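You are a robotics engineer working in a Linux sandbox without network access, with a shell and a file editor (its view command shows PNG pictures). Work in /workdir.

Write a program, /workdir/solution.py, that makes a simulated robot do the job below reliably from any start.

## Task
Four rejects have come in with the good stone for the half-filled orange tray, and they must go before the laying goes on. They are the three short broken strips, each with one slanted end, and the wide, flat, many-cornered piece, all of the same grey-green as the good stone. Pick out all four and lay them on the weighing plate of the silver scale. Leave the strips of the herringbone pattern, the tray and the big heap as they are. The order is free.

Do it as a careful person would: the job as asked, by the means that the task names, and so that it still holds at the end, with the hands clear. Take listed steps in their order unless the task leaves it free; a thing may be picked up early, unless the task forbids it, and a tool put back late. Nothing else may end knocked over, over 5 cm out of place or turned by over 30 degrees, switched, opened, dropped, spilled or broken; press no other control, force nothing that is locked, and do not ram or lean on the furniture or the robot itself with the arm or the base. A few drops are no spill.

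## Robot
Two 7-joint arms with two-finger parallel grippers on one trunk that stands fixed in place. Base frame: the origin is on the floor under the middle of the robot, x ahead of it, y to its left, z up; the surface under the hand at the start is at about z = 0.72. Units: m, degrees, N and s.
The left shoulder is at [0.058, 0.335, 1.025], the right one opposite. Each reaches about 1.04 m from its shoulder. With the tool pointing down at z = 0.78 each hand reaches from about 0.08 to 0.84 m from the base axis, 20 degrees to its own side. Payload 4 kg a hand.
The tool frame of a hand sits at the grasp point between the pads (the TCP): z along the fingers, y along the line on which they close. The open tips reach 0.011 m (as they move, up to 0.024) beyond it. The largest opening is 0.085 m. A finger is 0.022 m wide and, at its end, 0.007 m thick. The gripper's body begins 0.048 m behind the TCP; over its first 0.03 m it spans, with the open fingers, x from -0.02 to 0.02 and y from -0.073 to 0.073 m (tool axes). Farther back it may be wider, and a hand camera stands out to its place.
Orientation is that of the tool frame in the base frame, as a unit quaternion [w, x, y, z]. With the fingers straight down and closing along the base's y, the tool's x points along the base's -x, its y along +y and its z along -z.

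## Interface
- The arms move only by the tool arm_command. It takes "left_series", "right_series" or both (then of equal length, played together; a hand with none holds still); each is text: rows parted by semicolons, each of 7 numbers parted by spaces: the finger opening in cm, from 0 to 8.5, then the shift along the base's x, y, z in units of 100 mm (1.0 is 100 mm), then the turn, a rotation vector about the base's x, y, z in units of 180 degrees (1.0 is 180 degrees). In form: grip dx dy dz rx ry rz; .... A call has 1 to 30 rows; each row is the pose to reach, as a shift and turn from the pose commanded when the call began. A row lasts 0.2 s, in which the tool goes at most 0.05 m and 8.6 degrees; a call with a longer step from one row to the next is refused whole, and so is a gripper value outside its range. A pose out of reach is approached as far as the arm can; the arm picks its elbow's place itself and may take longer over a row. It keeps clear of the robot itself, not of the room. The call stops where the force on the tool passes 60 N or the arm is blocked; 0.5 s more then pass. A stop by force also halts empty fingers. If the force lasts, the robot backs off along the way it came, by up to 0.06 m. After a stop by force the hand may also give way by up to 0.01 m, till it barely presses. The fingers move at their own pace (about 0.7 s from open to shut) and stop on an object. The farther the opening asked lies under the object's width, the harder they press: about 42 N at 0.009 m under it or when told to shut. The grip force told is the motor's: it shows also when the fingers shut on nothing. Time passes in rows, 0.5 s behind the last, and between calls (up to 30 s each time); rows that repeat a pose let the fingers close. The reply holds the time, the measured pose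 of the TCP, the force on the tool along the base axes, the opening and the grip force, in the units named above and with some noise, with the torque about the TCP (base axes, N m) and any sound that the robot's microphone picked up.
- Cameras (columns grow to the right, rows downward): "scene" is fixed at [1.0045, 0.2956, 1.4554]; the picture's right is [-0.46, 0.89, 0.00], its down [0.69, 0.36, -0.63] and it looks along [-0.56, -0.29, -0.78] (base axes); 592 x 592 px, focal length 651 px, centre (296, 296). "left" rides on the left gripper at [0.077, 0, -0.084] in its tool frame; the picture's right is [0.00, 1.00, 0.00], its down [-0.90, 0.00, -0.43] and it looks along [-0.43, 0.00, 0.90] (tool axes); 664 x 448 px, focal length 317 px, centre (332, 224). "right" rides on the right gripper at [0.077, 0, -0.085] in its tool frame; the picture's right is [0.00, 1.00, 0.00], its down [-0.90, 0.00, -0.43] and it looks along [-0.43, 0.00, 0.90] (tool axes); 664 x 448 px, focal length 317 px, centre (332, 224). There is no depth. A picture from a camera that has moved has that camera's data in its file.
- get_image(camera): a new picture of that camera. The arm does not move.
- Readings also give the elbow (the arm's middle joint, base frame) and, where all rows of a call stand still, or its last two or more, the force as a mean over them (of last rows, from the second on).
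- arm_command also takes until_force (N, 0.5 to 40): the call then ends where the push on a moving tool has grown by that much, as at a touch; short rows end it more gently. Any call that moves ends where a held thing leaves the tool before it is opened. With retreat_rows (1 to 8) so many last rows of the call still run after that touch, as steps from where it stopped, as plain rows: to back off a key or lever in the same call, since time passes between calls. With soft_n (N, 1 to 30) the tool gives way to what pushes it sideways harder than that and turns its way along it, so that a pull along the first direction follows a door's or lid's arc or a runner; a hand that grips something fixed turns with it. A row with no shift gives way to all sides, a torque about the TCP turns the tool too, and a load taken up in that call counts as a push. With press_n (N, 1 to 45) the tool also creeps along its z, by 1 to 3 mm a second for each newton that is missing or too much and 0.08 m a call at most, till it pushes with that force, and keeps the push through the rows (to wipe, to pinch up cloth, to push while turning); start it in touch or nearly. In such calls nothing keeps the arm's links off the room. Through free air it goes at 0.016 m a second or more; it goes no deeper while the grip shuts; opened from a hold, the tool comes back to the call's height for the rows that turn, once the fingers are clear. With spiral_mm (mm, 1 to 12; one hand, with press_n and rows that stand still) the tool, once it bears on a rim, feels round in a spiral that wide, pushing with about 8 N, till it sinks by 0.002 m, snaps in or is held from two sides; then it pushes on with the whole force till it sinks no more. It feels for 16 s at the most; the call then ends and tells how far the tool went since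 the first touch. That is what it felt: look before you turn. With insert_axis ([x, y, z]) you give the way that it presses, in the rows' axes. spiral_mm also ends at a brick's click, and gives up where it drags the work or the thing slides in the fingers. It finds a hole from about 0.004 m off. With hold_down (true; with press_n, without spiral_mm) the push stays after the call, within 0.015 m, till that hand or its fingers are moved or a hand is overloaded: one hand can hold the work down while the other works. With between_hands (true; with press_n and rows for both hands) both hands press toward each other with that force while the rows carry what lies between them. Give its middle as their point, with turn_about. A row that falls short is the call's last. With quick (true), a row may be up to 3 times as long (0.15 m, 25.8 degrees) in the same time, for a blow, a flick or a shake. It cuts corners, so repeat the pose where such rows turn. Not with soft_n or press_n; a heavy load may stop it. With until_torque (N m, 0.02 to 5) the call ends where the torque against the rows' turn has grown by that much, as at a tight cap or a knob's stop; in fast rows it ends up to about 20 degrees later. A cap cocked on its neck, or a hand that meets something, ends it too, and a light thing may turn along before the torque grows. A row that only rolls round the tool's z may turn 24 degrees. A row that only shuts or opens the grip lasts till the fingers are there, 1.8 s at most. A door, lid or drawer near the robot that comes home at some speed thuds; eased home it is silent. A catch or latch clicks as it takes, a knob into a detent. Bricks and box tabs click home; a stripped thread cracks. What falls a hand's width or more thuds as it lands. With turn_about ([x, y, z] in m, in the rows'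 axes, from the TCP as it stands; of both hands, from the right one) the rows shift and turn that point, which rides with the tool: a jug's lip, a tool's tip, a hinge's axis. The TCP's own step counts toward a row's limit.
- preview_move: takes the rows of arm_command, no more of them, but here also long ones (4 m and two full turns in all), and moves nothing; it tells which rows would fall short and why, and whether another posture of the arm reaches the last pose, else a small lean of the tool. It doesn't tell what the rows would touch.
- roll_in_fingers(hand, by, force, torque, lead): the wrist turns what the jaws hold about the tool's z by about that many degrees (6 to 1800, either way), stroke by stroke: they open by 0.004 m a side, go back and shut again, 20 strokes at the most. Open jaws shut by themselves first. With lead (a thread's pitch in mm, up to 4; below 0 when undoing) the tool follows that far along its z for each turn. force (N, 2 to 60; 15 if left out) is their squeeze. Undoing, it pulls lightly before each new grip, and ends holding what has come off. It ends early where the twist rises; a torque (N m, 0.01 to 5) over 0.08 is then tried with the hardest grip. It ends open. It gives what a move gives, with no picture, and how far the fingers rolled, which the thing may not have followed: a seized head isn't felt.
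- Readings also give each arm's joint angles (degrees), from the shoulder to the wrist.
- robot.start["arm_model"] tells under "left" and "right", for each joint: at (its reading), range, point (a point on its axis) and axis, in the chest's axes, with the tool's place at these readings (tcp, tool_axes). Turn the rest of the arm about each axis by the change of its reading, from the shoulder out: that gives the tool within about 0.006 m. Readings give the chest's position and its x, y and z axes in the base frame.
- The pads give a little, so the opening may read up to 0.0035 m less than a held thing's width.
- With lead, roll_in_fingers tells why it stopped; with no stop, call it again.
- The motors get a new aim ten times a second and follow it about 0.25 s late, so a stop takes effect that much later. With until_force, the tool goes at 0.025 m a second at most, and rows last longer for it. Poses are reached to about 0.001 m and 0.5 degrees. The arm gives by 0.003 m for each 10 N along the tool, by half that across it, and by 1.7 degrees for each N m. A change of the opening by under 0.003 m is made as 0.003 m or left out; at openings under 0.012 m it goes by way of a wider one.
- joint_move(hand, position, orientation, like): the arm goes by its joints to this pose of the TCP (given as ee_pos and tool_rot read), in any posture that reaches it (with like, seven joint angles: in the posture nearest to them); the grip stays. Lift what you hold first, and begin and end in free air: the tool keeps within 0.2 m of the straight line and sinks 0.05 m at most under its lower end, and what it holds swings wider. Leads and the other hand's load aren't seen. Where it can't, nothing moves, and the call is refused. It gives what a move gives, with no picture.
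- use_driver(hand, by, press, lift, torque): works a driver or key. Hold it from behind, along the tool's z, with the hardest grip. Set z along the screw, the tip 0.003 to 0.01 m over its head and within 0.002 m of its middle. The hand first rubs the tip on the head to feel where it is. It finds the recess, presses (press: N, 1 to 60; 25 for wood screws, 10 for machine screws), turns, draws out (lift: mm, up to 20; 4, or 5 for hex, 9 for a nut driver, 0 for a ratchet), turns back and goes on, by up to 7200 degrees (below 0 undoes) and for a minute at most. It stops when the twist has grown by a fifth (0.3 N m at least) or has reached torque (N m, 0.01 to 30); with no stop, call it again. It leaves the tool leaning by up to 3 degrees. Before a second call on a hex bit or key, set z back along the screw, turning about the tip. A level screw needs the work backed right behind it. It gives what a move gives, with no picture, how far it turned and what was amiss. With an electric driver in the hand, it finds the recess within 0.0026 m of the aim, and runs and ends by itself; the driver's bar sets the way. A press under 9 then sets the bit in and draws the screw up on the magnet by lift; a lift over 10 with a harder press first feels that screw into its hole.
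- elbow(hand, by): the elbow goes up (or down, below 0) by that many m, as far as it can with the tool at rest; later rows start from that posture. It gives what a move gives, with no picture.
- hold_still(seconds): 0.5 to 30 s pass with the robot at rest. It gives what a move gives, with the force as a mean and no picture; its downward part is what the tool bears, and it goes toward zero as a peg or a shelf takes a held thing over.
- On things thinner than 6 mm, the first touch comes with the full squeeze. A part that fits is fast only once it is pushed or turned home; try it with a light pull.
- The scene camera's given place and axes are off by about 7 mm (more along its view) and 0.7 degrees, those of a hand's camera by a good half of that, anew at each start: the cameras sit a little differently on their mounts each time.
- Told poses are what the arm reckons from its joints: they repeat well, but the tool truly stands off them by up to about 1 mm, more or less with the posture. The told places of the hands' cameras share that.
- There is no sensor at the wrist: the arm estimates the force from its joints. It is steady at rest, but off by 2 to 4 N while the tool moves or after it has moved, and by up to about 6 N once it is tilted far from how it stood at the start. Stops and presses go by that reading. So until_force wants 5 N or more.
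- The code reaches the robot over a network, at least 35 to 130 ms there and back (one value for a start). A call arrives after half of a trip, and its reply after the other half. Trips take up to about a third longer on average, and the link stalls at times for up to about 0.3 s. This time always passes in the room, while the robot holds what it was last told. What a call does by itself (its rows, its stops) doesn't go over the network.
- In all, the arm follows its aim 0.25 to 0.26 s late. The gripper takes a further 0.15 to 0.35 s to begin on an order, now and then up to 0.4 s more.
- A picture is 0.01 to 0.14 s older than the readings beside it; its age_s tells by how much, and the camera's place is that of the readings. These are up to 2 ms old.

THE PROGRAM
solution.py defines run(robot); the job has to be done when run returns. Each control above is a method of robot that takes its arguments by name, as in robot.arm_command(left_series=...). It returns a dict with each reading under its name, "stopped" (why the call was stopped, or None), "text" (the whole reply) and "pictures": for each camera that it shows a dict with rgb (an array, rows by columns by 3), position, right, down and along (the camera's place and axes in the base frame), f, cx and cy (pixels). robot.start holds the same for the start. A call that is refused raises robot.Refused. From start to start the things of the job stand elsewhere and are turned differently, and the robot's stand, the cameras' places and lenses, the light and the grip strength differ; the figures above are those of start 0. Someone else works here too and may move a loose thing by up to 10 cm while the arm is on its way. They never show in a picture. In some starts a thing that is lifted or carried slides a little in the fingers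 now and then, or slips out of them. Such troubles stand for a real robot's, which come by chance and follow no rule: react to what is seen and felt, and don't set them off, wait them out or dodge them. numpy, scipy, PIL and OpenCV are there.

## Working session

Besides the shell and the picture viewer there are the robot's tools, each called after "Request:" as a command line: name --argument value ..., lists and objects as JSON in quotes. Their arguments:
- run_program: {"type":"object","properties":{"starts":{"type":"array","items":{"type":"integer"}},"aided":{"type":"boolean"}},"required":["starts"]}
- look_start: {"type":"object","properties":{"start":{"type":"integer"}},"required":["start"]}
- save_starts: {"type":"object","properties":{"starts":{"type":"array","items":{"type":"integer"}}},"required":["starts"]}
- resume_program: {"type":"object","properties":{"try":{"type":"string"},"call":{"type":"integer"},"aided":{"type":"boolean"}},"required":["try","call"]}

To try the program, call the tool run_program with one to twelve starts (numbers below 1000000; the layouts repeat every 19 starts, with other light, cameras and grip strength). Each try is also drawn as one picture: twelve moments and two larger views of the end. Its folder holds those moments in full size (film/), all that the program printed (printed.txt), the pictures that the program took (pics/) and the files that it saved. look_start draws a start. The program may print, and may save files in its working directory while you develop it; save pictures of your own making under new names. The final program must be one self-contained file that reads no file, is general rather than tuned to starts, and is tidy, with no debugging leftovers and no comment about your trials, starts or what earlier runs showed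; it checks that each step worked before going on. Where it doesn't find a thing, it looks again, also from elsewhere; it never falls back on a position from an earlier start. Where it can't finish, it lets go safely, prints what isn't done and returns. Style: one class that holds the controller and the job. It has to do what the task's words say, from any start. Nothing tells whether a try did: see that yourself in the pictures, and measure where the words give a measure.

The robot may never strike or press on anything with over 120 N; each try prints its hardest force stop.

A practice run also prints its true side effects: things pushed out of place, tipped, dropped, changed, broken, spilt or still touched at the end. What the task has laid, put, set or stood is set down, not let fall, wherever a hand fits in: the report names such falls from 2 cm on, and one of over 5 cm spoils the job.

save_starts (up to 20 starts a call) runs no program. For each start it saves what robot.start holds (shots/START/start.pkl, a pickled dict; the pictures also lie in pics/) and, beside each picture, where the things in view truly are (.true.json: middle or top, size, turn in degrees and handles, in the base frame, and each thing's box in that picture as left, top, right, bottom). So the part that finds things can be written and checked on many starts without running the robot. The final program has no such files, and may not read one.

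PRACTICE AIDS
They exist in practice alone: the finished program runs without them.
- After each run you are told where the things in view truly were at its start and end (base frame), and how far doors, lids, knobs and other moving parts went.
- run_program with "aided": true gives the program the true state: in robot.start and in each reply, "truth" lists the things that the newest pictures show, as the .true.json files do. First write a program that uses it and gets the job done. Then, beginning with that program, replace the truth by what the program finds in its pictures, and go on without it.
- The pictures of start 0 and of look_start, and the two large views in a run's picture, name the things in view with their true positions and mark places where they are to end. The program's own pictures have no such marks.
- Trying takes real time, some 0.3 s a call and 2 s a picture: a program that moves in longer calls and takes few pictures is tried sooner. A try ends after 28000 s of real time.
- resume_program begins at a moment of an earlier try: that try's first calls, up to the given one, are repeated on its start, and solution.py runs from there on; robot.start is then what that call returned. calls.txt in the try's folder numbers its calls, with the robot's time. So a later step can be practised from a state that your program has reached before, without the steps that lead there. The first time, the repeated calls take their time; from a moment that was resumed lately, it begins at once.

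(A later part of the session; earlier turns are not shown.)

```bash
cd /workdir && cat main.py
```

```text
"""Picks the four stone rejects out of the orange tray and lays them on the plate of the scale.

The hand cameras find the stones by their outlines, laid out on level planes; the fingertips feel
for every height. Lengths are in metres and angles in degrees, in the base frame. An attitude of
the tool is (yaw, lean along the pads, lean across them), counted from straight down.
"""
import cv2
import numpy as np
from scipy.optimize import minimize
from scipy.spatial.transform import Rotation

# The robot.
SIDE = {"left": 1, "right": -1}
SHOULDER = np.array([0.058, 0.335, 1.025])
WRIST_BACK = 0.3095
WRIST_REACH = 0.728
YAW_RANGE = (25, 285)
REST_PLACE = np.array([0.45, 0.35, 0.98])
REST_JOINTS = [-30, 19, -36, 100, 12, 64, 80]
UP = np.array([0.0, 0.0, 1.0])
DOWN = Rotation.from_quat([0, 1, 0, 0])
CAMERA_PLACE = np.array([0.077, 0, -0.0845])
CAMERA_LEAN = 25.5
CAMERA_AXES = Rotation.from_euler("xz", [-CAMERA_LEAN, 90], degrees=True).as_matrix()
WIDE_OPEN = 0.085
PAD_HALF = 0.011
FINGER = 0.007
TOUCH_FORCE = 6

# The things. The scale's own x runs from its display to its far end.
WORKSPACE = np.array([[0.34, -0.5], [0.93, 0.5]])
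TABLE = 0.72
PATTERN = TABLE + 0.012
PLATE = TABLE + 0.018
THICKNESS = 0.008
TOP_LEVELS = TABLE + np.array([0.008, 0.012, 0.016, 0.02, 0.026, 0.032])
SQUARE = np.array([[1, 1], [-1, 1], [-1, -1], [1, -1]])
PIECE = np.array([[28.4, 7.4], [24.7, -13.3], [9.6, -28.8], [-13.9, -19.2], [-30.2, -1.8], [-24.5, 12.8], [7.6, 28.4]]) / 1000
STRIP = np.array([[15, 7], [-28, 7], [-28, -7], [28, -7]]) / 1000
STRIP_ON_EDGE = [SQUARE * [0.0215, 0.004], SQUARE * [0.028, 0.004]]
SHAPES = {"piece": [PIECE, PIECE * [1, -1]], "strip": [STRIP, STRIP * [1, -1], *STRIP_ON_EDGE]}
WANTED = {"piece": 1, "strip": 3}
SCALE = SQUARE * [0.11, 0.085]
PAN = SQUARE * [0.07, 0.073] + [0.018, 0]
TARE_BUTTON = np.array([-0.086, -0.055])
SLOTS = {"piece": [(0.018, 0.034)], "strip": [(-0.014, -0.035), (0.018, -0.035), (0.05, -0.035)]}

# Seeing and handling. Tints are log(green / red), counted from the table's.
STONE_TINT = 0.12
STONE_DARKNESS = 0.2
ORANGE_TINT = -0.12
FAINT_EDGE = 0.015
STRONG_EDGE = 0.06
MATCH_NEEDED = 0.2
SURE_MATCH = 0.33
SCALE_MATCH = 0.5
BITE = 0.005
FEELER_LIFT = 0.012
CARRY_LEVEL = PLATE + 0.02
WIDEST_PINCH = 0.07
SQUEEZE = 0.009
POOR_PINCH = 6
ATTEMPTS = 20
ATTEMPTS_AT_ONE_PLACE = 5


class RejectPicker:
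    def __init__(self, robot):
        self.robot = robot
        self.readings = robot.start
        self.hand = "left"
        self.opening = dict.fromkeys(SIDE, WIDE_OPEN)
        self.mounts = {}
        self.table_tint = {}
        self.scale = None
        self.tray = None
        self.on_scale = []
        self.trail = []
        self.setbacks = []
        self.failed_grasps = []

    # Plane geometry

    @staticmethod
    def turned(points, angle):
        cos, sin = np.cos(np.radians(angle)), np.sin(np.radians(angle))
        return np.asarray(points) @ np.array([[cos, sin], [-sin, cos]])

    @staticmethod
    def centroid(outline):
        moments = cv2.moments(np.float32(outline * 1000))
        return np.array([moments["m10"], moments["m01"]]) / moments["m00"] / 1000

    @staticmethod
    def box_round(points, margin):
        points = np.reshape(points, (-1, 2))
        return np.array([points.min(0) - margin, points.max(0) + margin])

    @staticmethod
    def grid(box, cell):
        return np.stack(np.meshgrid(*(np.arange(low, high, cell) for low, high in box.T), indexing="ij"), -1)

    @staticmethod
    def depth_in(outline, points):
        """How far points lie inside a convex outline; negative outside."""
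        sides = np.roll(outline, -1, 0) - outline
        normals = sides[:, ::-1] * [-1, 1] / np.linalg.norm(sides, axis=1, keepdims=True)
        normals *= np.sign((outline.mean(0) - outline[0]) @ normals[0])
        return (np.asarray(points) @ normals.T - (outline * normals).sum(1)).min(-1)

    @staticmethod
    def sides(outline, spacing):
        """For each side of an outline, evenly spaced points along it."""
        for start, end in zip(outline, np.roll(outline, -1, 0)):
            count = max(1, round(np.linalg.norm(end - start) / spacing))
            yield start + np.outer(np.arange(count) + 0.5, end - start) / count

    def face(self, outline, spacing, inset=0.0):
        """Points spread over the inside of a convex outline."""
        points = self.grid(self.box_round(outline, 0), spacing).reshape(-1, 2)
        return points[self.depth_in(outline, points) > inset]

    def from_scale(self, points):
        centre, angle = self.scale
        return centre + self.turned(points, angle)

    # The hands' geometry

    @staticmethod
    def rotation(attitude):
        return Rotation.from_euler("ZXY", np.asarray(attitude, float)[..., [0, 2, 1]], degrees=True) * DOWN

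    @staticmethod
    def tip_length(opening):
        """How far the fingertips stand beyond the TCP; they advance on an arc as they close."""
        return np.sqrt(0.057 ** 2 - (opening / 2 - 0.005) ** 2) - 0.0329 + 0.01 * opening

    @staticmethod
    def clearance(width):
        """How much wider than a stone the fingers open to come down round it."""
        return 0.009 + 0.15 * width

    def tip_corner(self, attitude, opening, outward):
        """From the TCP to the lowest corner of the fingertips, taken so far outward of the pads."""
        _, along, across = np.sign(attitude).T
        local = [-PAD_HALF * along, -(opening / 2 + outward) * across, np.full_like(along, self.tip_length(opening))]
        return self.rotation(attitude).apply(np.transpose(local))

    def bite_point(self, attitude, width):
        """From the TCP to midway between the patches where the pads meet a flat stone."""
        along = -0.008 * np.clip(attitude[..., 1] / 15, -1, 1)
        local = [along, np.zeros_like(along), np.full_like(along, self.tip_length(width) - BITE / 2)]
        return self.rotation(attitude).apply(np.transpose(local))

    def within_reach(self, hand, position, attitude):
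        wrist = position - self.rotation(attitude).apply([0, 0, WRIST_BACK])
        yaw = SIDE[hand] * attitude[..., 0]
        return ((np.linalg.norm(wrist - SHOULDER * [1, SIDE[hand], 1], axis=-1) < WRIST_REACH)
                & (yaw >= YAW_RANGE[0]) & (yaw <= YAW_RANGE[1]))

    # Moving the working hand

    @property
    def position(self):
        return np.array(self.readings[self.hand + "_ee_pos"])

    @property
    def orientation(self):
        return Rotation.from_quat(np.roll(self.readings[self.hand + "_tool_rot"], -1))

    @property
    def attitude(self):
        yaw, across, along = (self.orientation * DOWN.inv()).as_euler("ZXY", degrees=True)
        side = SIDE[self.hand]
        return np.array([side * ((side * yaw + 25) % 360 - 25), along, across])

    @property
    def gap(self):
        return self.readings[self.hand + "_finger_gap"]

    @property
    def holding(self):
        return self.readings[self.hand + "_gripper_force"] > 5 and self.gap > 0.004

    def play(self, position, attitude, step, **guard):
        """Go straight from the measured pose to another; returns why the move was stopped, if it was."""
        while True:
            shift, start = position - self.position, self.attitude
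            count = int(max(np.linalg.norm(shift) / step, np.abs(attitude - start).sum() / 7.5)) + 1
            shares = np.minimum(np.arange(1, count + 2) / count, 1)[:30, None]
            turns = self.rotation(start + shares * (attitude - start)) * self.orientation.inv()
            rows = np.column_stack([np.full(len(shares), 100 * self.opening[self.hand]),
                                    10 * shares * shift, turns.as_rotvec() / np.pi])
            series = "; ".join(" ".join(f"{value:.5f}" for value in row) for row in rows)
            self.readings = self.robot.arm_command(**{self.hand + "_series": series}, **guard)
            if self.readings["stopped"] or count <= 30:
                return self.readings["stopped"]
            if np.linalg.norm(position - self.position) > np.linalg.norm(shift) - step:
                return "the arm makes no headway"

    def move(self, position, attitude, opening=None, step=0.04, tolerance=0.004):
        """Move through free air and check that the tool got there."""
        if opening is not None:
            self.opening[self.hand] = min(opening, WIDE_OPEN)
        for _ in range(3):
            stop = self.play(position, attitude, step)
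            if stop:
                raise RuntimeError(stop)
            miss = np.linalg.norm(self.position - position)
            if miss < tolerance:
                break
        if miss > max(tolerance, 0.002) or np.abs(self.attitude - attitude).max() > 2.5:
            raise RuntimeError("the arm does not get to its pose")

    def rise(self, height):
        self.play(self.position + height * UP, self.attitude, 0.01)

    def feel_down(self, position, attitude):
        """Lower the tool gently towards a pose; tells whether it met something on the way."""
        stop = self.play(position, attitude, 0.001, until_force=TOUCH_FORCE)
        if stop and "force" not in stop:
            raise RuntimeError(stop)
        return bool(stop)

    def rest(self):
        """Take the hand out of the way, in a posture from which its wrist can turn through all yaws."""
        side = SIDE[self.hand]
        place, attitude = REST_PLACE * [1, side, 1], np.array([90.0 * side, 0, 0])
        if self.position[2] < 0.9:
            self.rise(0.9 - self.position[2])
        try:
            quaternion = np.roll(self.rotation(attitude).as_quat(), 1).tolist()
            self.readings = self.robot.joint_move(
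                hand=self.hand, position=place.tolist(), orientation=quaternion, like=REST_JOINTS)
        except self.robot.Refused:
            self.play(place, attitude, 0.04)

    def use(self, hand):
        if hand != self.hand:
            self.rest()
            self.hand = hand

    # Pictures

    def look_down(self, x, y, z):
        """A picture straight down from this place, or from the nearest one behind it that is in reach."""
        attitude = np.array([180.0 * SIDE[self.hand], CAMERA_LEAN, 0])
        position = np.array([max(x, WORKSPACE[0, 0]), y, z]) - self.rotation(attitude).apply(CAMERA_PLACE)
        while position[0] > WORKSPACE[0, 0] and not self.within_reach(self.hand, position, attitude):
            position[0] -= 0.01
        self.opening[self.hand] = WIDE_OPEN
        stop = self.play(position, attitude, 0.04)
        if stop:
            raise RuntimeError(stop)
        return self.photograph()

    def photograph(self):
        """The working hand's picture in log colours, with the tool's pose and the part that the fingers leave clear."""
        picture = self.robot.get_image(camera=self.hand)["pictures"][self.hand]
        view = dict(hand=self.hand, position=self.position, orientation=self.orientation.as_matrix(),
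                    f=picture["f"], middle=np.array([picture["cx"], picture["cy"]]) - 0.5,
                    colour=np.log(np.asarray(picture["rgb"], np.float32)[..., :3] + 20))
        if self.hand not in self.mounts:
            self.mounts[self.hand] = self.mount_from_pads(view), CAMERA_AXES
            self.table_tint[self.hand] = np.median(view["colour"][..., 1] - view["colour"][..., 0])
        inner, tip = self.gap / 2, self.tip_length(self.gap)
        pad = [(x, y, z) for x in (-0.013, 0.013) for y in (inner - 0.002, inner + 0.011) for z in (tip - 0.04, tip + 0.002)]
        links = [(x, y, z) for x in (-0.022, 0.022) for y, z in
                 ((inner + 0.002, tip - 0.04), (inner + 0.032, tip - 0.05), (0.085, -0.07), (0.01, -0.075))]
        view["clear"] = np.ones(view["colour"].shape[:2], np.uint8)
        view["clear"][-25:] = 0
        for part in (pad, pad[::2] + links):
            for side in (1, -1):
                corners = self.pixels(view, np.multiply(part, [1, side, 1]), *self.mounts[self.hand])
                cv2.fillConvexPoly(view["clear"], cv2.convexHull(np.int32(corners)), 0)
        return view

    @staticmethod
    def pixels(view, points, place, axes):
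        """Where points of the tool frame show, for a camera mounted at this place with these axes."""
        local = (points - place) @ axes
        return view["middle"] + view["f"] * local[..., :2] / np.maximum(local[..., 2:], 0.001)

    def mount_from_pads(self, view):
        """The camera's true place on the hand: the one that puts the open pads' edges where the picture has them."""
        pads = (self.gap / 2, -self.gap / 2)
        tip = self.tip_length(self.gap)
        edges = np.array([np.linspace([-PAD_HALF, y, tip - 0.033], [-PAD_HALF, y, tip - 0.007], 14) for y in pads]
                         + [np.linspace([-0.005, y, tip], [0.005, y, tip], 14) for y in pads])
        spots = self.pixels(view, edges, CAMERA_PLACE, CAMERA_AXES)
        normals = (spots[:, -1:] - spots[:, :1])[..., ::-1] * [1, -1]
        normals *= np.sign((view["middle"][0] - spots[:, :1, :1]) * normals[..., :1])
        normals /= np.linalg.norm(normals, axis=-1, keepdims=True)
        place = CAMERA_PLACE
        for step, count, blur in ((0.0015, 12, 2.5), (0.0005, 5, 1.2), (0.0001, 7, 1.0)):
            grey = cv2.GaussianBlur(view["colour"].mean(2), (0, 0), blur)
            places = place + step * (np.indices([2 * count + 1] * 3).reshape(3, -1).T - count)
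            spots = self.pixels(view, edges, places[:, None, None], CAMERA_AXES)
            beside, on_pad = (cv2.remap(grey, np.float32(spots + way * blur * normals).reshape(len(places), -1, 2),
                                        None, cv2.INTER_LINEAR) for way in (1, -1))
            place = places[(beside - on_pad).mean(1).argmax()]
        return place

    def level_camera(self, views):
        """Correct the camera's tilt, about the fingertips, so that overlapping views of the pattern agree."""
        grid = self.grid(self.tray, 0.0015)
        place, axes = self.mounts[self.hand]

        def mismatch(tilt, blur):
            twist = Rotation.from_rotvec(tilt, degrees=True).as_matrix()
            self.mounts[self.hand] = twist @ place, twist @ axes
            details, seen = [], []
            for view in views:
                colour, clear = self.flatten(view, grid, PATTERN)
                details.append(cv2.GaussianBlur(colour[..., 1], (0, 0), blur) - cv2.GaussianBlur(colour[..., 1], (0, 0), 3 * blur))
                seen.append(cv2.erode(clear, np.ones((9, 9))))
            details = np.multiply(details, seen)
            energy = (details ** 2).sum(0)
            agreement = (details.sum(0) ** 2 - energy).sum() / (energy * (np.sum(seen, 0) - 1.0)).sum()
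            return 0.002 * tilt @ tilt - agreement

        tilt = np.zeros(3)
        for blur in (1.6, 0.8):
            options = dict(initial_simplex=tilt + 0.5 * np.eye(4, 3), xatol=0.03, fatol=1)
            tilt = minimize(mismatch, tilt, (blur,), "Nelder-Mead", options=options).x
< truncated lines 327-543 >
                outline = self.from_scale(SCALE)
                stones = self.find_stones(views, self.box_round(outline, 0), np.array([PLATE + THICKNESS]))
                found.append([stone for stone in stones if self.depth_in(outline, self.centroid(stone["outline"])) > 0])
                if len(found[-1]) >= expected or len(found) == 3:
                    break
        if not found:
            raise RuntimeError("the scale is not in sight")
        self.on_scale = max(found, key=len)

    def delivered(self, stone):
        """Whether a stone lies flat and wholly on the weighing plate."""
        return stone["flat"] and self.depth_in(self.from_scale(PAN), stone["outline"]).min() > -0.002

    def missing(self):
        """How many of each kind are not delivered yet."""
        laid = [stone["kind"] for stone in self.on_scale if self.delivered(stone)]
        return {kind: count - laid.count(kind) for kind, count in WANTED.items() if count > laid.count(kind)}

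    def setbacks_with(self, stone):
        return sum(np.linalg.norm(place - self.centroid(stone["outline"])) < 0.01 for place in self.setbacks)

    def unfinished(self, stones):
        """Of the stones, the likeliest to be the missing ones, the nearest to the scale first."""
        stones = [stone for stone in sorted(stones, key=self.setbacks_with)
                  if not self.delivered(stone) and self.setbacks_with(stone) < ATTEMPTS_AT_ONE_PLACE]
        chosen = []
        for kind, count in self.missing().items():
            chosen += [stone for stone in stones if stone["kind"] == kind][:count]
        return sorted(chosen, key=lambda stone: np.linalg.norm(self.centroid(stone["outline"]) - self.scale[0]))

    def search(self):
        """Look for the missing rejects: along the way on which they were lost, then all round."""
        boxes = [self.box_round(self.trail, 0.11)] if self.trail else []
        boxes.append(self.box_round(np.vstack([self.tray, self.from_scale(SCALE)]), 0.1))
        self.trail = []
        for box in np.clip(boxes, *WORKSPACE):
            stones = self.unfinished(self.find_stones(self.survey(box), box, TOP_LEVELS))
            if stones:
                return stones
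        return []

    # Planning

    def pinches(self, stone):
        """Ways to pinch a stone as (cost, closing direction, point, width), the best first.

        A good one has flat, parallel faces under the pads, lies near the middle and leaves room for the fingers.
        """
        centre = self.centroid(stone["outline"])
        ring = np.vstack([stone["outline"], *self.sides(stone["outline"], 0.0005)]) - centre
        stations = np.arange(-30, 31) * 0.001
        found = []
        for direction in range(180):
            across, along = self.turned(ring, -direction).T
            obstacle_across, obstacle_along = self.turned(stone["obstacles"] - centre, -direction).T
            level = np.abs(along - stations[:, None]) < 0.0005
            high, low = np.where(level, across, -1).max(1), np.where(level, across, 1).min(1)
            options = []
            for k in range(11, len(stations) - 11):
                upper, lower = high[k - 11:k + 12].max(), low[k - 11:k + 12].min()
                width, middle = upper - lower, (upper + lower) / 2
                if not 0.005 < width < (WIDEST_PINCH if stone["flat"] else 0.02):
                    continue
                slack = np.minimum(width - high[k - 5:k + 6] + low[k - 5:k + 6], 0.008).mean()
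                in_the_way = np.sum((np.abs(obstacle_along - stations[k]) < PAD_HALF + 0.001)
                                    & (np.abs(obstacle_across - middle) < (width + self.clearance(width)) / 2 + FINGER + 0.001))
                point = centre + self.turned([middle, stations[k]], direction)
                failures = sum(np.linalg.norm(point - place) < 0.006 and abs((direction - tried + 90) % 180 - 90) < 15
                               for place, tried in self.failed_grasps)
                cost = slack / 0.0006 + (stations[k] / 0.01) ** 2 + 3 * np.sqrt(in_the_way) + 2 * failures
                options.append((cost, direction, point, width))
            found += sorted(options, key=lambda option: option[0])[:1]
        return sorted(found, key=lambda option: option[0])

    def plan_grasp(self, stone):
        """The best pinch that a hand reaches with its fingers as upright as can be."""
        leans = np.mgrid[-30:37, -14:15].reshape(2, -1).T
        best = dict(cost=np.inf)
        for cost, direction, point, width in self.pinches(stone):
            if cost > best["cost"]:
                break
            cost = cost + (leans[:, 0] / 25) ** 2 + (np.radians(leans[:, 1]) * max(width, 0.014) / 0.0012) ** 2
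            target = np.append(point, stone["top"])
            for hand, side in SIDE.items():
                for yaw in (side * (side * (direction - 90) % 180 + half) for half in (0, 180)):
                    attitudes = np.column_stack([np.full(len(leans), float(yaw)), leans])
                    reached = (self.within_reach(hand, target - self.bite_point(attitudes, width), attitudes)
                               & self.within_reach(hand, target + FEELER_LIFT * UP - self.tip_corner(attitudes, 0, 0.004), attitudes))
                    costs = np.where(reached, cost + 0.2 * (hand != self.hand) + abs(side * yaw - 135) / 1000, np.inf)
                    if costs.min() < best["cost"]:
                        best = dict(cost=costs.min(), hand=hand, attitude=attitudes[costs.argmin()],
                                    direction=direction, point=point, width=width)
        if best["cost"] == np.inf:
            raise RuntimeError("the stone lies out of reach")
        return best

    def plan_place(self, stone, grasp, held_at):
        """The tool's pose at carrying height over a free part of the pan, as near to a regular slot as can be."""
        centre = self.centroid(stone["outline"])
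        jaws = SQUARE * [grasp["width"] / 2 + 0.005 + FINGER, PAD_HALF + 0.002]
        parts = (stone["outline"] - centre, self.turned(jaws, grasp["direction"]) + grasp["point"] - centre)
        body = np.vstack([points for part in parts for points in self.sides(part, 0.003)] + [[[0, 0]]])
        spots = self.from_scale(self.face(PAN, 0.002))
        slots = self.from_scale(SLOTS[stone["kind"]])
        off_slot = (np.linalg.norm(spots[:, None] - slots, axis=-1) / 0.01 + 0.3 * np.arange(len(slots))).min(1)
        crosswise = (self.scale[1] - stone["angle"]) % 180 - 90 if stone["kind"] == "strip" else 0
        best = (np.inf, None, None)
        for step in range(-180, 181, 15):
            turn = crosswise + step
            attitude = grasp["attitude"] + [turn, 0, 0]
            places = np.column_stack([spots + self.turned(held_at[:2] - centre, turn), np.full(len(spots), held_at[2])])
            fits = self.within_reach(self.hand, places, attitude)
            fits &= self.depth_in(self.from_scale(PAN), spots[:, None] + self.turned(parts[0], turn)).min(1) > 0.004
            for other in self.on_scale:
                if self.depth_in(other["outline"], centre) < 0:
                    fits &= self.depth_in(other["outline"], spots[:, None] + self.turned(body, turn)).max(1) < -0.003
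            skew = abs(np.sin(np.radians(step))) if stone["kind"] == "strip" else 0
            costs = np.where(fits, off_slot + 8 * skew + abs(turn) / 90, np.inf)
            if costs.min() < best[0]:
                best = (costs.min(), places[costs.argmin()], attitude)
        if best[1] is None:
            raise RuntimeError("there is no room on the plate")
        return best[1:]

    # Handling

    def approach(self, stone):
        """Come to just over a stone and see it from there; returns it and the grasp for it, both corrected."""
        grasp = self.plan_grasp(stone)
        self.use(grasp["hand"])
        attitude, old_centre = grasp["attitude"], self.centroid(stone["outline"])
        place = np.append(grasp["point"], stone["top"]) - self.bite_point(attitude, grasp["width"])
        self.move(place - self.rotation(attitude).apply([0, 0, 0.055]), attitude, WIDE_OPEN)
        centre, turn = self.look_closely(stone)
        outline, point = (centre + self.turned(points - old_centre, turn) for points in (stone["outline"], grasp["point"]))
        return (dict(stone, outline=outline, angle=stone["angle"] + turn),
                dict(grasp, point=point, direction=grasp["direction"] + turn, attitude=attitude + [turn, 0, 0]))

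    def feel_top(self, stone, grasp):
        """The height of the stone's top as the arm reckons it, felt with the shut fingertips."""
        attitude = grasp["attitude"]
        place = np.append(grasp["point"], stone["top"]) - self.tip_corner(attitude, 0, 0.004)
        self.move(place + 0.03 * UP, attitude, 0)
        self.move(place + FEELER_LIFT * UP, attitude, step=0.01, tolerance=0.0015)
        touched = self.feel_down(place - 0.009 * UP, attitude)
        top = (self.position + self.tip_corner(self.attitude, 0, FINGER))[2]
        self.rise(FEELER_LIFT)
        self.note("top", top, stone["top"])
        if not touched or top < stone["top"] - 0.0055:
            raise RuntimeError("there is no stone under the fingers")
        return top

    def pick(self, stone, grasp):
        """Pinch the stone's upper part, clear of the ribs and joints under it; returns the pose to lift it to."""
        attitude, width = grasp["attitude"], grasp["width"]
        top = self.feel_top(stone, grasp)
        place = np.append(grasp["point"], 0) - self.bite_point(attitude, width)
        place[2] = top - BITE - self.tip_corner(attitude, width, FINGER / 2)[2]
        self.move(place + 0.018 * UP, attitude, width + self.clearance(width))
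        self.move(place + 0.01 * UP, attitude, step=0.004, tolerance=0.0007)
        if self.feel_down(place, attitude) or self.position[2] > place[2] + 0.002:
            raise RuntimeError("a finger met something beside the stone")
        self.note("down", self.position - place)
        self.move(self.position, attitude, width - SQUEEZE if width > 0.03 else 0)
        self.note("shut", self.position - place, self.gap)
        if not self.holding or abs(self.gap - width) > 0.008:
            raise RuntimeError("the fingers did not close on the stone")
        return place + max(CARRY_LEVEL - top + THICKNESS, 0.015) * UP

    def carry(self, position, attitude, step):
        self.move(position, attitude, step=step)
        if not self.holding:
            raise RuntimeError("the stone slipped out of the fingers")

    def set_down(self, depth):
        """Lower what the hand holds until it rests on something, and open the fingers a little."""
        if not self.play(self.position - depth * UP, self.attitude, 0.001, until_force=TOUCH_FORCE):
            raise RuntimeError("nothing bears the stone")
        self.opening[self.hand] = min(self.gap + 0.01, WIDE_OPEN)
        self.rise(0.0015)

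    def tip_over(self):
        """Push a strip that stands on edge between the open fingers over, towards the middle of the plate."""
        way = self.turned([0, 1], self.attitude[0])
        way *= np.sign(way @ (self.from_scale(PAN).mean(0) - self.position[:2]))
        for shift in (np.append(0.004 * way, 0), np.append(0.013 * way, 0.008)):
            self.play(self.position + shift, self.attitude, 0.004)

    def way_out(self, stone):
        """The direction in which to draw a stone that is hemmed in from one side, else None."""
        if not stone["flat"] and len(stone["obstacles"]) and self.pinches(stone)[0][0] > POOR_PINCH:
            away = self.centroid(stone["outline"]) - stone["obstacles"].mean(0)
            if np.linalg.norm(away) > 0.008:
                return away / np.linalg.norm(away)
        return None

    def pull_clear(self, stone, away):
        """Draw a stone away from what stands close beside it, with the shut fingertips on its top."""
        stone, grasp = self.approach(dict(stone, obstacles=np.empty((0, 2))))
        self.feel_top(stone, dict(grasp, point=grasp["point"] + 0.005 * away))
        self.rise(-FEELER_LIFT - 0.002)
        self.play(self.position + np.append(0.015 * away, 0), self.attitude, 0.003)

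    def transfer(self, stone):
        stone, grasp = self.approach(stone)
        self.note("grasp", stone["kind"], grasp)
        self.failed_grasps.append((grasp["point"], grasp["direction"]))
        held_at = self.pick(stone, grasp)
        on_edge = self.gap < THICKNESS + 0.002
        self.carry(held_at, grasp["attitude"], 0.008)
        self.failed_grasps.pop()
        self.carry(*self.plan_place(stone, grasp, held_at), 0.025)
        if not self.scale_in_place(self.photograph()):
            self.carry(held_at, grasp["attitude"], 0.025)
            raise RuntimeError("the scale has been moved")
        self.set_down(CARRY_LEVEL - PLATE + 0.01)
        if on_edge:
            self.tip_over()

    def attempt(self, stone):
        """One go at a stone, which ends with the hand empty and clear; tells whether it was set down on the plate."""
        centre, done = self.centroid(stone["outline"]), False
        away = self.way_out(stone) if self.setbacks_with(stone) % 3 < 2 else None
        try:
            if away is not None:
                print(f"Making room for the fingers round the {stone['kind']}.")
                self.pull_clear(stone, away)
            else:
                self.transfer(stone)
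                done = True
        except (RuntimeError, self.robot.Refused) as trouble:
            print(f"The {stone['kind']} needs another go: {trouble}")
            if self.holding:
                self.set_down(self.position[2] - TABLE)
        if not done:
            self.setbacks.append(centre)
            self.trail += [centre, self.position[:2]]
        self.rise(0.04)
        return done

    # The job

    def clear_rejects(self):
        for hand in SIDE:
            self.hand = hand
            self.rest()
        self.find_tray_and_scale()
        views = self.survey(self.tray)
        self.level_camera(views)
        self.inspect_scale(0)
        waiting = self.unfinished(self.find_stones(views, self.tray, TOP_LEVELS))
        for _ in range(ATTEMPTS):
            if not waiting and self.missing():
                waiting = self.search()
            if not waiting:
                return
            done = self.attempt(waiting.pop(0))
            self.inspect_scale(min(len(self.on_scale) + done, sum(WANTED.values())))

    def run(self):
        try:
            self.clear_rejects()
        except (RuntimeError, self.robot.Refused) as trouble:
            print(f"Stopping: {trouble}")
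        self.rest()
        missing = ", ".join(f"{count} {kind}" for kind, count in self.missing().items())
        print(f"Not done; not on the plate: {missing}" if missing else "All four rejects lie on the weighing plate.")


def run(robot):
    RejectPicker(robot).run()
```

```bash
cd /workdir && cat dev_tail.py drop_tail.py ed.py cl.py; ls; ls -d */ | head -50
```

```text
import pickle, time
_f = open('notes.txt', 'w'); _log = []
def _fmt(a):
    if isinstance(a, dict): return '{' + ' '.join(k + '=' + _fmt(v) for k, v in a.items() if k not in ('obstacles', 'outline')) + '}'
    if isinstance(a, (list, tuple, np.ndarray)): return '[' + ' '.join(_fmt(v) for v in a) + ']'
    if isinstance(a, (float, np.floating)): return '%.4g' % round(float(a), 4)
    return str(a)
RejectPicker.note = lambda s, *a: print('%5.1f' % s.readings.get('clock', 0), *map(_fmt, a), file=_f, flush=True)
_photo = RejectPicker.photograph
def _photograph(s):
    import sys
    v = _photo(s); fr = sys._getframe(1); tag = fr.f_code.co_name
    if tag == 'look_down':
        fr = fr.f_back
        while fr.f_code.co_name.startswith('<'): fr = fr.f_back
        tag = fr.f_code.co_name
    _log.append(dict(tag=tag, cam=s.hand, last={k: v for k, v in s.readings.items() if k not in ('pictures', 'truth')}, scale=s.scale, mount=s.mounts[s.hand]))
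    pickle.dump(_log, open('log.pkl', 'wb')); return v
RejectPicker.photograph = _photograph
_play = RejectPicker.play; _m = open('moves.txt', 'w')
def _logged(s, position, attitude, step, **g):
    import sys
    r = _play(s, position, attitude, step, **g); fr = sys._getframe(1); names = []
    while fr and len(names) < 3: names.append(fr.f_code.co_name); fr = fr.f_back
    print('%5.1f' % s.readings['clock'], s.hand[0], '<'.join(names), _fmt(position), 'miss', np.round(1000 * (s.position - position), 1), 'datt', np.round(s.attitude - attitude, 1), 'F', s.readings[s.hand + '_force'], 'gap', s.gap, s.readings[s.hand + '_gripper_force'], (r or '')[:70], file=_m, flush=True)
    return r
RejectPicker.play = _logged

_rng = np.random.default_rng(); _carry = RejectPicker.carry; _drops = [0]; _n = [0]
def _dropping(s, position, attitude, step):
    far = np.linalg.norm((position - s.position)[:2]) > 0.06
    if far and _drops[0] < 4:
        _n[0] += 1
        if True:
            _drops[0] += 1; u = _rng.uniform(0, 0.8); p0, a0 = s.position, s.attitude
            g = s.gap; rows = []
            n = max(2, int(np.linalg.norm(position - p0) * u / 0.025) + 1, int(np.abs(attitude - a0).sum() * u / 7) + 1)
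            for k in range(1, n + 1):
                t = s.rotation(a0 + u * k / n * (attitude - a0)) * s.orientation.inv()
                rows.append([0 if k < n else min(8.5, 100 * g + 2.5), *(10 * (position - p0) * u * k / n), *(t.as_rotvec() / np.pi)])
            rows += [rows[-1]] * 3
            s.readings = s.robot.arm_command(**{s.hand + '_series': '; '.join(' '.join('%.5f' % v for v in r) for r in rows[:30])})
            s.rise(0.002)
            s.note('DROP', u, s.position)
            raise RuntimeError('test drop at %s' % np.round(s.position, 3))
    return _carry(s, position, attitude, step)
RejectPicker.carry = _dropping
class Ed:
    def __init__(s,f='main.py'): s.f=f; s.t=open(f).read()
    def rep(s,a,b,n=1):
        assert s.t.count(a)==n,(a,s.t.count(a)); s.t=s.t.replace(a,b)
    def between(s,a,b,new):
        i=s.t.index(a); j=s.t.index(b,i); s.t=s.t[:i]+new+s.t[j:]
    def save(s):
        import ast; ast.parse(s.t); open(s.f,'w').write(s.t)
import sys,pickle,glob,os
def pics(run):
    fs=sorted(glob.glob(run+'/pics/*.png'),key=lambda f:int(f.split('/')[-1].split('_')[0])); fs=[f for f in fs if not f.split('/')[-1].startswith('000')]
    L=pickle.load(open(run+'/log.pkl','rb')); return [dict(l,file=f) for l,f in zip(L,fs[-len(L):])]
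if __name__=='__main__':
    out=[]
    for a in sys.argv[1:]:
        run,ts=a.split(':'); L=pics('runs/'+run)
        for t in ts.split(','): out.append(min(L,key=lambda l:abs(l['last']['clock']-float(t)))['file'])
    os.system('python mont.py view/a.png %d '%min(3,len(out))+' '.join(out))
aided1.py
aided2.py
ba_test.py
cal2.py
cal_test.py
cl.py
col_test.py
dev_tail.py
drop_tail.py
ed.py
main.py
main_v1.py
mont.py
motion.py
offline.py
pad_test.py
pics
pr.sh
refcal.pkl
replay.py
runs
setup_tail.py
setup_tail2.py
setup_tail3.py
shots
solution.py
start0
t1.py
t2.py
t3.py
t4.py
t5.py
t6.py
t7.py
touch_exp.py
util.py
view
vision.py
pics/
runs/
shots/
start0/
view/
```

```bash
cd /workdir && sed -n 325,546p main.py
```

```text
            tilt = minimize(mismatch, tilt, (blur,), "Nelder-Mead", options=options).x
        mismatch(tilt, 1)

    def flatten(self, view, grid, level):
        """A picture laid out on a level plane, and where on the plane it is valid."""
        points = np.dstack([grid, np.full(grid.shape[:2], level)]) - view["position"]
        spots = np.float32(self.pixels(view, points @ view["orientation"], *self.mounts[view["hand"]]))
        return (cv2.remap(view["colour"], spots, None, cv2.INTER_LINEAR, borderMode=cv2.BORDER_REPLICATE),
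                cv2.remap(view["clear"], spots, None, cv2.INTER_NEAREST))

    @staticmethod
    def opened(image, size, cell):
        """The image without its bright parts that are narrower than size."""
        disc = cv2.getStructuringElement(cv2.MORPH_ELLIPSE, [2 * round(size / cell / 2) + 1] * 2)
        return cv2.morphologyEx(image, cv2.MORPH_OPEN, disc)

    def chart(self, views, box, cell, level):
        """Maps of a level plane, averaged over the views, so that only what lies at that level stays sharp.

        Edges are complex numbers whose angle is twice their direction; clutter is their strength alone.
        """
        grid = self.grid(box, cell)
        edge = np.zeros(grid.shape[:2], np.complex64)
        clutter, grey, tint, seen = np.zeros((4, *edge.shape), np.float32)
        blur = max(1, 0.001 / cell)
        for view in views:
            colour, clear = self.flatten(view, grid, level)
            clear = cv2.erode(clear, np.ones((5, 5)))
            if not clear.any():
                continue
            own_tint = colour[..., 1] - colour[..., 0] - self.table_tint[view["hand"]]
            layers = np.dstack([cv2.GaussianBlur(self.opened(colour.mean(2), 0.004, cell), (0, 0), 0.7 * blur),
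                                cv2.GaussianBlur(np.maximum(own_tint, -0.15), (0, 0), blur)])
            slope = (cv2.Sobel(layers, -1, 0, 1) + 1j * cv2.Sobel(layers, -1, 1, 0)) * np.float32(blur / 8)
            power = (np.abs(slope) ** 2).sum(2)
            local_power = (power + cv2.GaussianBlur(power, (0, 0), 1.5 * blur)) / 2
            edge -= clear * (slope ** 2).sum(2) / (local_power + FAINT_EDGE ** 2)
            clutter += clear * power / (power + STRONG_EDGE ** 2)
            grey += clear * layers[..., 0]
            tint += clear * own_tint
            seen += clear
        count = np.maximum(seen, 1)
        return dict(grid=grid, cell=cell, level=level, seen=seen, edge=edge / count, clutter=clutter / count,
                    grey=grey / count, tint=cv2.GaussianBlur(tint / count, (0, 0), blur))

    # Finding things

    def match(self, chart, outlines, flaws=None):
        """For every cell, how well the best of the outlines fits with its origin there, and which one it is.

        An outline fits when each of its sides runs along an edge and no flaws lie within it.
        """
        margin = int(np.abs(np.vstack(outlines)).max() / chart["cell"]) + 1
        rows, columns = np.subtract(chart["edge"].shape, 2 * margin)
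        real, imaginary = chart["edge"].real.copy(), chart["edge"].imag.copy()

        def mean(layer, points):
            cells = np.rint(points / chart["cell"]).astype(int) + margin
            return sum(layer[i:i + rows, j:j + columns] for i, j in cells) / len(cells)

        best, choice = np.full((rows, columns), -1.0), np.zeros((rows, columns), int)
        for number, outline in enumerate(outlines):
            scores = []
            for points in self.sides(outline, max(0.002, 3 * chart["cell"])):
                if len(points) > 2:
                    doubled = np.float32(2 * np.arctan2(*(points[-1] - points[0])[::-1]))
                    scores.append(mean(real * np.cos(doubled) + imaginary * np.sin(doubled), points))
            score = 0.6 * np.min(scores, 0) + 0.4 * np.mean(scores, 0)
            if flaws is not None:
                inner = self.face(outline, 0.001, 0.003)
                score -= mean(flaws, inner[::len(inner) // 24])
            choice[score > best] = number
            best = np.maximum(best, score)
        return np.pad(best, margin, constant_values=-1), np.pad(choice, margin)

    def best_match(self, chart, shape, angles, flaws=None):
        """The score, place and angle at which a shape fits best."""
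        score, choice = self.match(chart, [self.turned(shape, angle) for angle in angles], flaws)
        cell = np.unravel_index(score.argmax(), score.shape)
        return score[cell], chart["grid"][cell], angles[choice[cell]]

    def stone_flaws(self, chart):
        """What speaks against a stone's face: edges on it and a wrong colour. In the scale's glare it is merely dark."""
        likeness = chart["tint"] / STONE_TINT
        if chart["level"] > PLATE + 0.005:
            darkness = cv2.morphologyEx(chart["grey"], cv2.MORPH_BLACKHAT, np.ones([round(0.06 / chart["cell"])] * 2))
            likeness = np.maximum(likeness, darkness / STONE_DARKNESS * (self.depth_in(self.from_scale(SCALE), chart["grid"]) > 0))
        return chart["clutter"] + 1 - np.clip(likeness, 0, 1) + (chart["seen"] == 0)

    def laid_pattern(self, chart):
        """Where there is stone over a wider area than a strip's."""
        stone = cv2.morphologyEx(np.uint8(chart["tint"] > 0.7 * STONE_TINT), cv2.MORPH_CLOSE, np.ones((5, 5)))
        return self.opened(stone, 0.026, chart["cell"]) > 0

    def find_tray(self, views):
        """The box round the orange area that holds the most stone, or None."""
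        chart = self.chart(views, WORKSPACE, 0.002, PATTERN)
        stone, orange = self.laid_pattern(chart), chart["tint"] < ORANGE_TINT
        count, labels = cv2.connectedComponents(cv2.dilate(np.uint8(stone | orange), np.ones((7, 7))))
        stone_area, orange_area = (np.bincount(labels[mask], minlength=count) * 0.002 ** 2 for mask in (stone, orange))
        filled = np.where(orange_area > 0.002, stone_area, 0)
        return self.box_round(chart["grid"][labels == filled.argmax()], 0) if filled.max() > 0.005 else None

    def find_scale(self, views, box):
        """The scale's centre and angle, from its four edges and its tare button, or None."""
        chart = self.chart(views, self.box_round(box, 0.14), 0.002, PLATE)
        score, centre, angle = self.best_match(chart, SCALE, np.arange(0, 180, 1.5))
        chart = self.chart(views, self.box_round(centre, 0.15), 0.001, PLATE)
        _, centre, angle = self.best_match(chart, SCALE, angle + np.arange(-2, 2.1, 0.5))
        marks = [chart["clutter"][np.linalg.norm(chart["grid"] - centre - self.turned(TARE_BUTTON, angle + half), axis=-1) < 0.012].mean()
                 for half in (0, 180)]
        self.note("scale", score, _, centre, angle, marks)
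        if score < SCALE_MATCH or abs(marks[0] - marks[1]) < 0.08:
            return None
        return centre, angle + 180 * int(np.argmax(marks))

    def scale_in_place(self, view):
        """Whether the scale's edges, as far as this picture shows them, are where they were."""
        outline = self.from_scale(SCALE)
        chart = self.chart([view], self.box_round(outline, 0.01), 0.001, PLATE)
        support = []
        for points in self.sides(outline, 0.003):
            doubled = 2 * np.arctan2(*(points[-1] - points[0])[::-1])
            along = cv2.dilate(np.float32((chart["edge"] * np.exp(-1j * doubled)).real), np.ones((9, 9)))
            cells = tuple(np.rint((points[5:-5] - chart["grid"][0, 0]) / chart["cell"]).astype(int).T)
            support += list(along[cells][chart["seen"][cells] > 0])
        self.note("in place", len(support), np.mean(np.greater(support, 0.7)))
        return np.greater(support, 0.7).sum() >= 0.55 * len(support)

    def find_stones(self, views, box, levels):
        """The rejects that lie in a box with their tops near one of the levels, the piece first."""
        charts = [self.chart(views, self.box_round(box, 0.035), 0.001, level) for level in levels]
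        grid, raised = charts[0]["grid"], levels > PATTERN + 0.006
        ground = self.chart(views, self.box_round(box, 0.035), 0.001, PATTERN)
        pattern, depth_on_scale = self.laid_pattern(ground), self.depth_in(self.from_scale(SCALE), grid)
        free, stones = np.ones(pattern.shape, bool), []
        for kind in WANTED:
            angles = np.arange(0, 360, 5)
            outlines = [self.turned(shape, angle) for shape in SHAPES[kind] for angle in angles]
            scores, choices = np.swapaxes([self.match(chart, outlines, self.stone_flaws(chart)) for chart in charts], 0, 1)
            scores[np.ix_(levels < PLATE + 0.005)] -= depth_on_scale > 0.01
            scores[(depth_on_scale > 0) & (scores < SURE_MATCH)] = -1
            if kind == "strip" and not raised.all():
                # A strip on the pattern must lie flat and show sharper above it than the laid strips do in their plane.
                laid = cv2.dilate(scores[~raised].max(0), np.ones((7, 7)))
                stands_out = raised[:, None, None] & (scores > laid) & (choices < 2 * len(angles)) & (ground["seen"] > 1)
                scores[pattern & ~stands_out] = -1
                scores[(cv2.dilate(np.uint8(pattern), np.ones((21, 21))) > 0) & (scores < SURE_MATCH)] = -1
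            for _ in range(WANTED[kind]):
                level, row, column = np.unravel_index(np.where(free, scores, -1).argmax(), scores.shape)
                self.note("cand", kind, scores[level, row, column], grid[row, column], levels[level], int(choices[level, row, column]) // 72)
                if scores[level, row, column] < MATCH_NEEDED:
                    break
                number = int(choices[level, row, column])
                outline = outlines[number] + grid[row, column]
                stones.append(dict(kind=kind, outline=outline, top=levels[level], angle=angles[number % len(angles)],
                                   flat=number < 2 * len(angles)))
                free &= self.depth_in(outline, grid) < -0.006
        return [dict(stone, obstacles=self.obstacles(stone, stones, ground)) for stone in stones]

    def obstacles(self, stone, stones, ground):
        """Points round a stone at which something stands high enough to be in the fingers' way."""
        grid, tips = ground["grid"], stone["top"] - BITE
        scale, pattern = self.depth_in(self.from_scale(SCALE), grid) > -0.008, self.laid_pattern(ground)
        blocked = (scale & (tips < PLATE - 0.002)) | (pattern & (tips < PATTERN - 0.002))
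        tray = ((ground["tint"] < ORANGE_TINT) | pattern) & ~scale
        if tray.any() and tips < PATTERN - 0.004:
            border = cv2.convexHull(np.float32(grid[tray]))
            blocked |= tray & (cv2.pointPolygonTest(border, tuple(self.centroid(stone["outline"])), False) < 0)
        for other in stones:
            blocked |= (self.depth_in(other["outline"], grid) > -0.002) & (tips < other["top"])
        distance = -self.depth_in(stone["outline"], grid)
        return grid[::2, ::2][(blocked & (distance > 0.003) & (distance < 0.02))[::2, ::2]]

    def look_closely(self, stone):
        """Where the working hand's camera now shows the stone's centre, and how far turned; it must be about where it was."""
        centre = self.centroid(stone["outline"])
        shape = stone["outline"] - centre
        chart = self.chart([self.photograph()], self.box_round(centre, np.abs(shape).max() + 0.011), 0.0005, stone["top"])
        score, centre, turn = self.best_match(chart, shape, np.arange(-9, 10), self.stone_flaws(chart))
        self.note("close", score, centre - self.centroid(stone["outline"]), turn)
        if score < MATCH_NEEDED:
            raise RuntimeError("the stone is no longer where it was")
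        return centre, turn

    # Looking round

    def overview(self, level):
        views = []
        for hand in ("right", "left"):
            self.use(hand)
            views += [self.look_down(x, 0.12 * SIDE[hand], level) for x in (0.64, 0.42)]
        return views

    def find_tray_and_scale(self):
        for level in (1.15, 1.08, 1.22):
            views = self.overview(level)
            self.tray, self.scale = self.find_tray(views), self.find_scale(views, WORKSPACE)
            if self.tray is not None and self.scale is not None:
                return
        raise RuntimeError("the tray or the scale cannot be found")

    def survey(self, box):
        """Overlapping pictures of a box on the table, taken by the hand on the tray's side."""
        self.use("left" if self.tray[:, 1].mean() > -0.03 else "right")
        (near, right), (far, left) = box
        columns = np.linspace(right + 0.07, left - 0.07, int((left - right - 0.14) / 0.21) + 2)
        rows = np.linspace(near - 0.1, far - 0.12, int((far - near) / 0.115) + 2)
        return [self.look_down(x, y, TABLE + 0.24) for k, x in enumerate(rows) for y in columns[::(-1) ** k]]

    def inspect_scale(self, expected):
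        """Find the scale again and note what lies on it, looking from elsewhere too if that is less than expected."""
        found = []
        for shift in ((-0.075, 0, 0.33), (-0.075, 0.12, 0.33), (-0.075, -0.12, 0.33), (-0.12, 0, 0.47), (0, 0, 0.47)):
            views = [self.look_down(*np.append(self.scale[0], PLATE) + shift)]
            scale = self.find_scale(views, self.box_round(self.scale[0], 0.12))
            if scale is not None:
                self.scale = scale
                outline = self.from_scale(SCALE)
                stones = self.find_stones(views, self.box_round(outline, 0), np.array([PLATE + THICKNESS]))
                found.append([stone for stone in stones if self.depth_in(outline, self.centroid(stone["outline"])) > 0])
                if len(found[-1]) >= expected or len(found) == 3:
```

```bash
cd /workdir && ls runs; cat pr.sh; cat setup_tail3.py; diff <(cat main.py dev_tail.py) solution.py && echo same
```

```text
002_start1
003_start1
003_start2
004_start1
004_start11
004_start14
004_start17
004_start3
004_start4
004_start7
004_start9
005_start17
005_start7
006_start7
007_start10
007_start13
007_start3
007_start5
008_start14
008_start6
008_start8
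009_start12
009_start15
009_start16
010_start0
010_start1
010_start2
011_start0
011_start1
011_start2
012_start3
012_start4
012_start5
012_start6
013_start6
014_start6
015_start3
016_start10
016_start11
016_start12
016_start7
016_start8
016_start9
grep -v '^\["' $1/printed.txt | sed -e "s/'size': \[[^]]*\], //g" -e "s/'name': //g" -e "s/broken stone //g" -e "s/: the force on the tool changed[^F]*//" -e "s/'centre': //g" -e "s/'foot_top_z'/ft/g" -e 's/ \[\]$//' | cut -c1-210

import pickle
PIECE = np.array([(31.4,9.6),(28.4,-11.4),(15,-27.8),(-11,-17.8),(-28,-0.2),(-22.4,14.2),(10.4,30.4)])/1000
STRIP = np.array([(7,28.5),(-7,28.5),(-7,-16.5),(7,-28.5)])/1000
class Dev(RejectPicker):
    def __init__(s,robot):
        super().__init__(robot); s.log=[]; s.f=open('notes.txt','w'); pickle.dump(robot.start,open('start.pkl','wb'))
    def note(s,*a): print(*a,file=s.f,flush=True)
    def snap(s,tag,**kw):
        r=s.robot.get_image(camera=s.hand)
        s.log.append(dict(tag=tag,cam=s.hand,truth=r['truth'],last={k:v for k,v in s.readings.items() if k not in('pictures','truth')},**kw))
        pickle.dump(s.log,open('log.pkl','wb')); return r['truth']
    def view(s,cam,tag):
        att=[180*SIDE[s.hand],CAMERA_LEAN,0]
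        s.move(np.array(cam)-s.rotation(att).apply(CAMERA_PLACE),att,WIDE_OPEN); return s.snap(tag)
    def stone(s,t):
        sh=PIECE if 'piece' in t['name'] else STRIP
        return dict(outline=s.turned(sh,t['yaw']+90)+t['centre'][:2],top=t['centre'][2]+0.004,centre=np.array(t['centre']))
    def shift(s,t,xy,turn,floor):
        st=s.stone(t); g=s.plan_grasp(st); g['attitude'][1]=28; g['attitude'][0]%=180; g['attitude'][0]+=180*(g['attitude'][0]<60); g['hand']='left'; g['attitude'][2]=0; s.note('==',t,g)
        s.hover(st,g); s.snap('hover',target=t)
        place,top=s.pick(st,g); att=g['attitude'].copy()
        p=place.copy(); p[2]+=0.758-(top-0.008); s.move(p,att,step=0.008)
        for k in (turn,turn-180,turn+180,turn/2,0):
            a=att+[k,0,0]; q=np.r_[np.array(xy)+s.turned(place[:2]-st['centre'][:2],k),p[2]]
            if 25<=a[0]*SIDE[s.hand]<=285 and s.within_reach(s.hand,q,a): break
        else: a=att; q=p
        s.move(q,a,step=0.025); s.snap('carry')
        hit=s.feel_down(q-UP*(0.758-0.712),a) if floor<0.73 and 0 else None
        s.move(q-UP*(0.758-floor-0.012),a,step=0.006)
        hit=s.feel_down(q-UP*(0.758-0.712),a); s.note('set',hit,s.position[2]-(q[2]-0.758),s.gap)
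        z=s.position.copy()
        s.move(z+0.0015*UP,a,g['width']+0.01,tolerance=0.01); s.move(z+0.04*UP,a,step=0.01,tolerance=0.01)
    def survey(s,c,tag):
        s.use('left'); T={}
        for dx,dy in [(-0.21,-0.09),(-0.21,0.09),(-0.12,0.09),(-0.12,-0.09),(-0.03,-0.09),(-0.03,0.09)]:
            for t in s.view([c[0]+dx,c[1]+dy,0.96],tag):
                if t['name'].startswith('broken'): T[tuple(t['centre'])]=t
        return list(T.values())
def run(robot):
    d=Dev(robot); T=robot.start['truth']
    pc=np.array([t for t in T if t['name']=='broken stone piece'][0]['centre'][:2]); pan=np.array([t for t in T if t['name']=='bench scale pan'][0]['top'][:2])
    rng=np.random.default_rng(int(abs(robot.start['left_ee_pos'][0])*1e4))
    for h in ('right','left'):
        d.hand=h; d.rest(); d.note(h,d.readings[h+'_joint angles'],d.readings['clock'],d.readings['stopped'])
    d.view([0.40,0.05,1.15],'high'); d.view([0.62,0.05,1.15],'high')
    c=pc+[0,-0.02]
    T=d.survey(c,'survey0')
    def go(t,xy,turn,floor):
        try: d.shift(t,xy,turn,floor)
        except RuntimeError as e:
            d.note('FAIL',e); print('FAIL',e); d.opening[d.hand]=min(0.085,d.gap+0.01); d.play(d.position+0.003*UP,d.attitude,0.01); d.play(d.position+0.04*UP,d.attitude,0.01)
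    def hovers(T):
        for t in T:
            try: st=d.stone(t); g=d.plan_grasp(st); d.hover(st,g); d.snap('hover',target=t)
            except RuntimeError as e: print('FAIL',e)
    J=lambda:rng.uniform(-0.006,0.006,2)
    T.sort(key=lambda t:(t['name'],-t['centre'][1]))
    go(T[0],pc+[-0.18,0.06]+J(),rng.uniform(-60,60),0.72)
    go(T[1],pc+[-0.012,0.070]+J(),rng.uniform(60,110),0.732)
    go(T[2],pc+[0.01,0.0]+J(),48,0.732)
    go(T[3],pc+[-0.01,-0.09]+J(),rng.uniform(20,80),0.732)
    T=d.survey(c,'survey1'); d.note('after',T); hovers(T)
    T.sort(key=lambda t:(t['name'],-t['centre'][1]))
    go(T[2],pc+[0.025,-0.06]+J(),90,0.732)
    go(T[0],pc+[-0.04,-0.01]+J(),rng.uniform(-20,40),0.732)
    T=d.survey(c,'survey2'); d.note('after',T); d.view([pan[0]-0.04,pan[1],1.05],'over'); hovers(T)
    d.rest()
same
```

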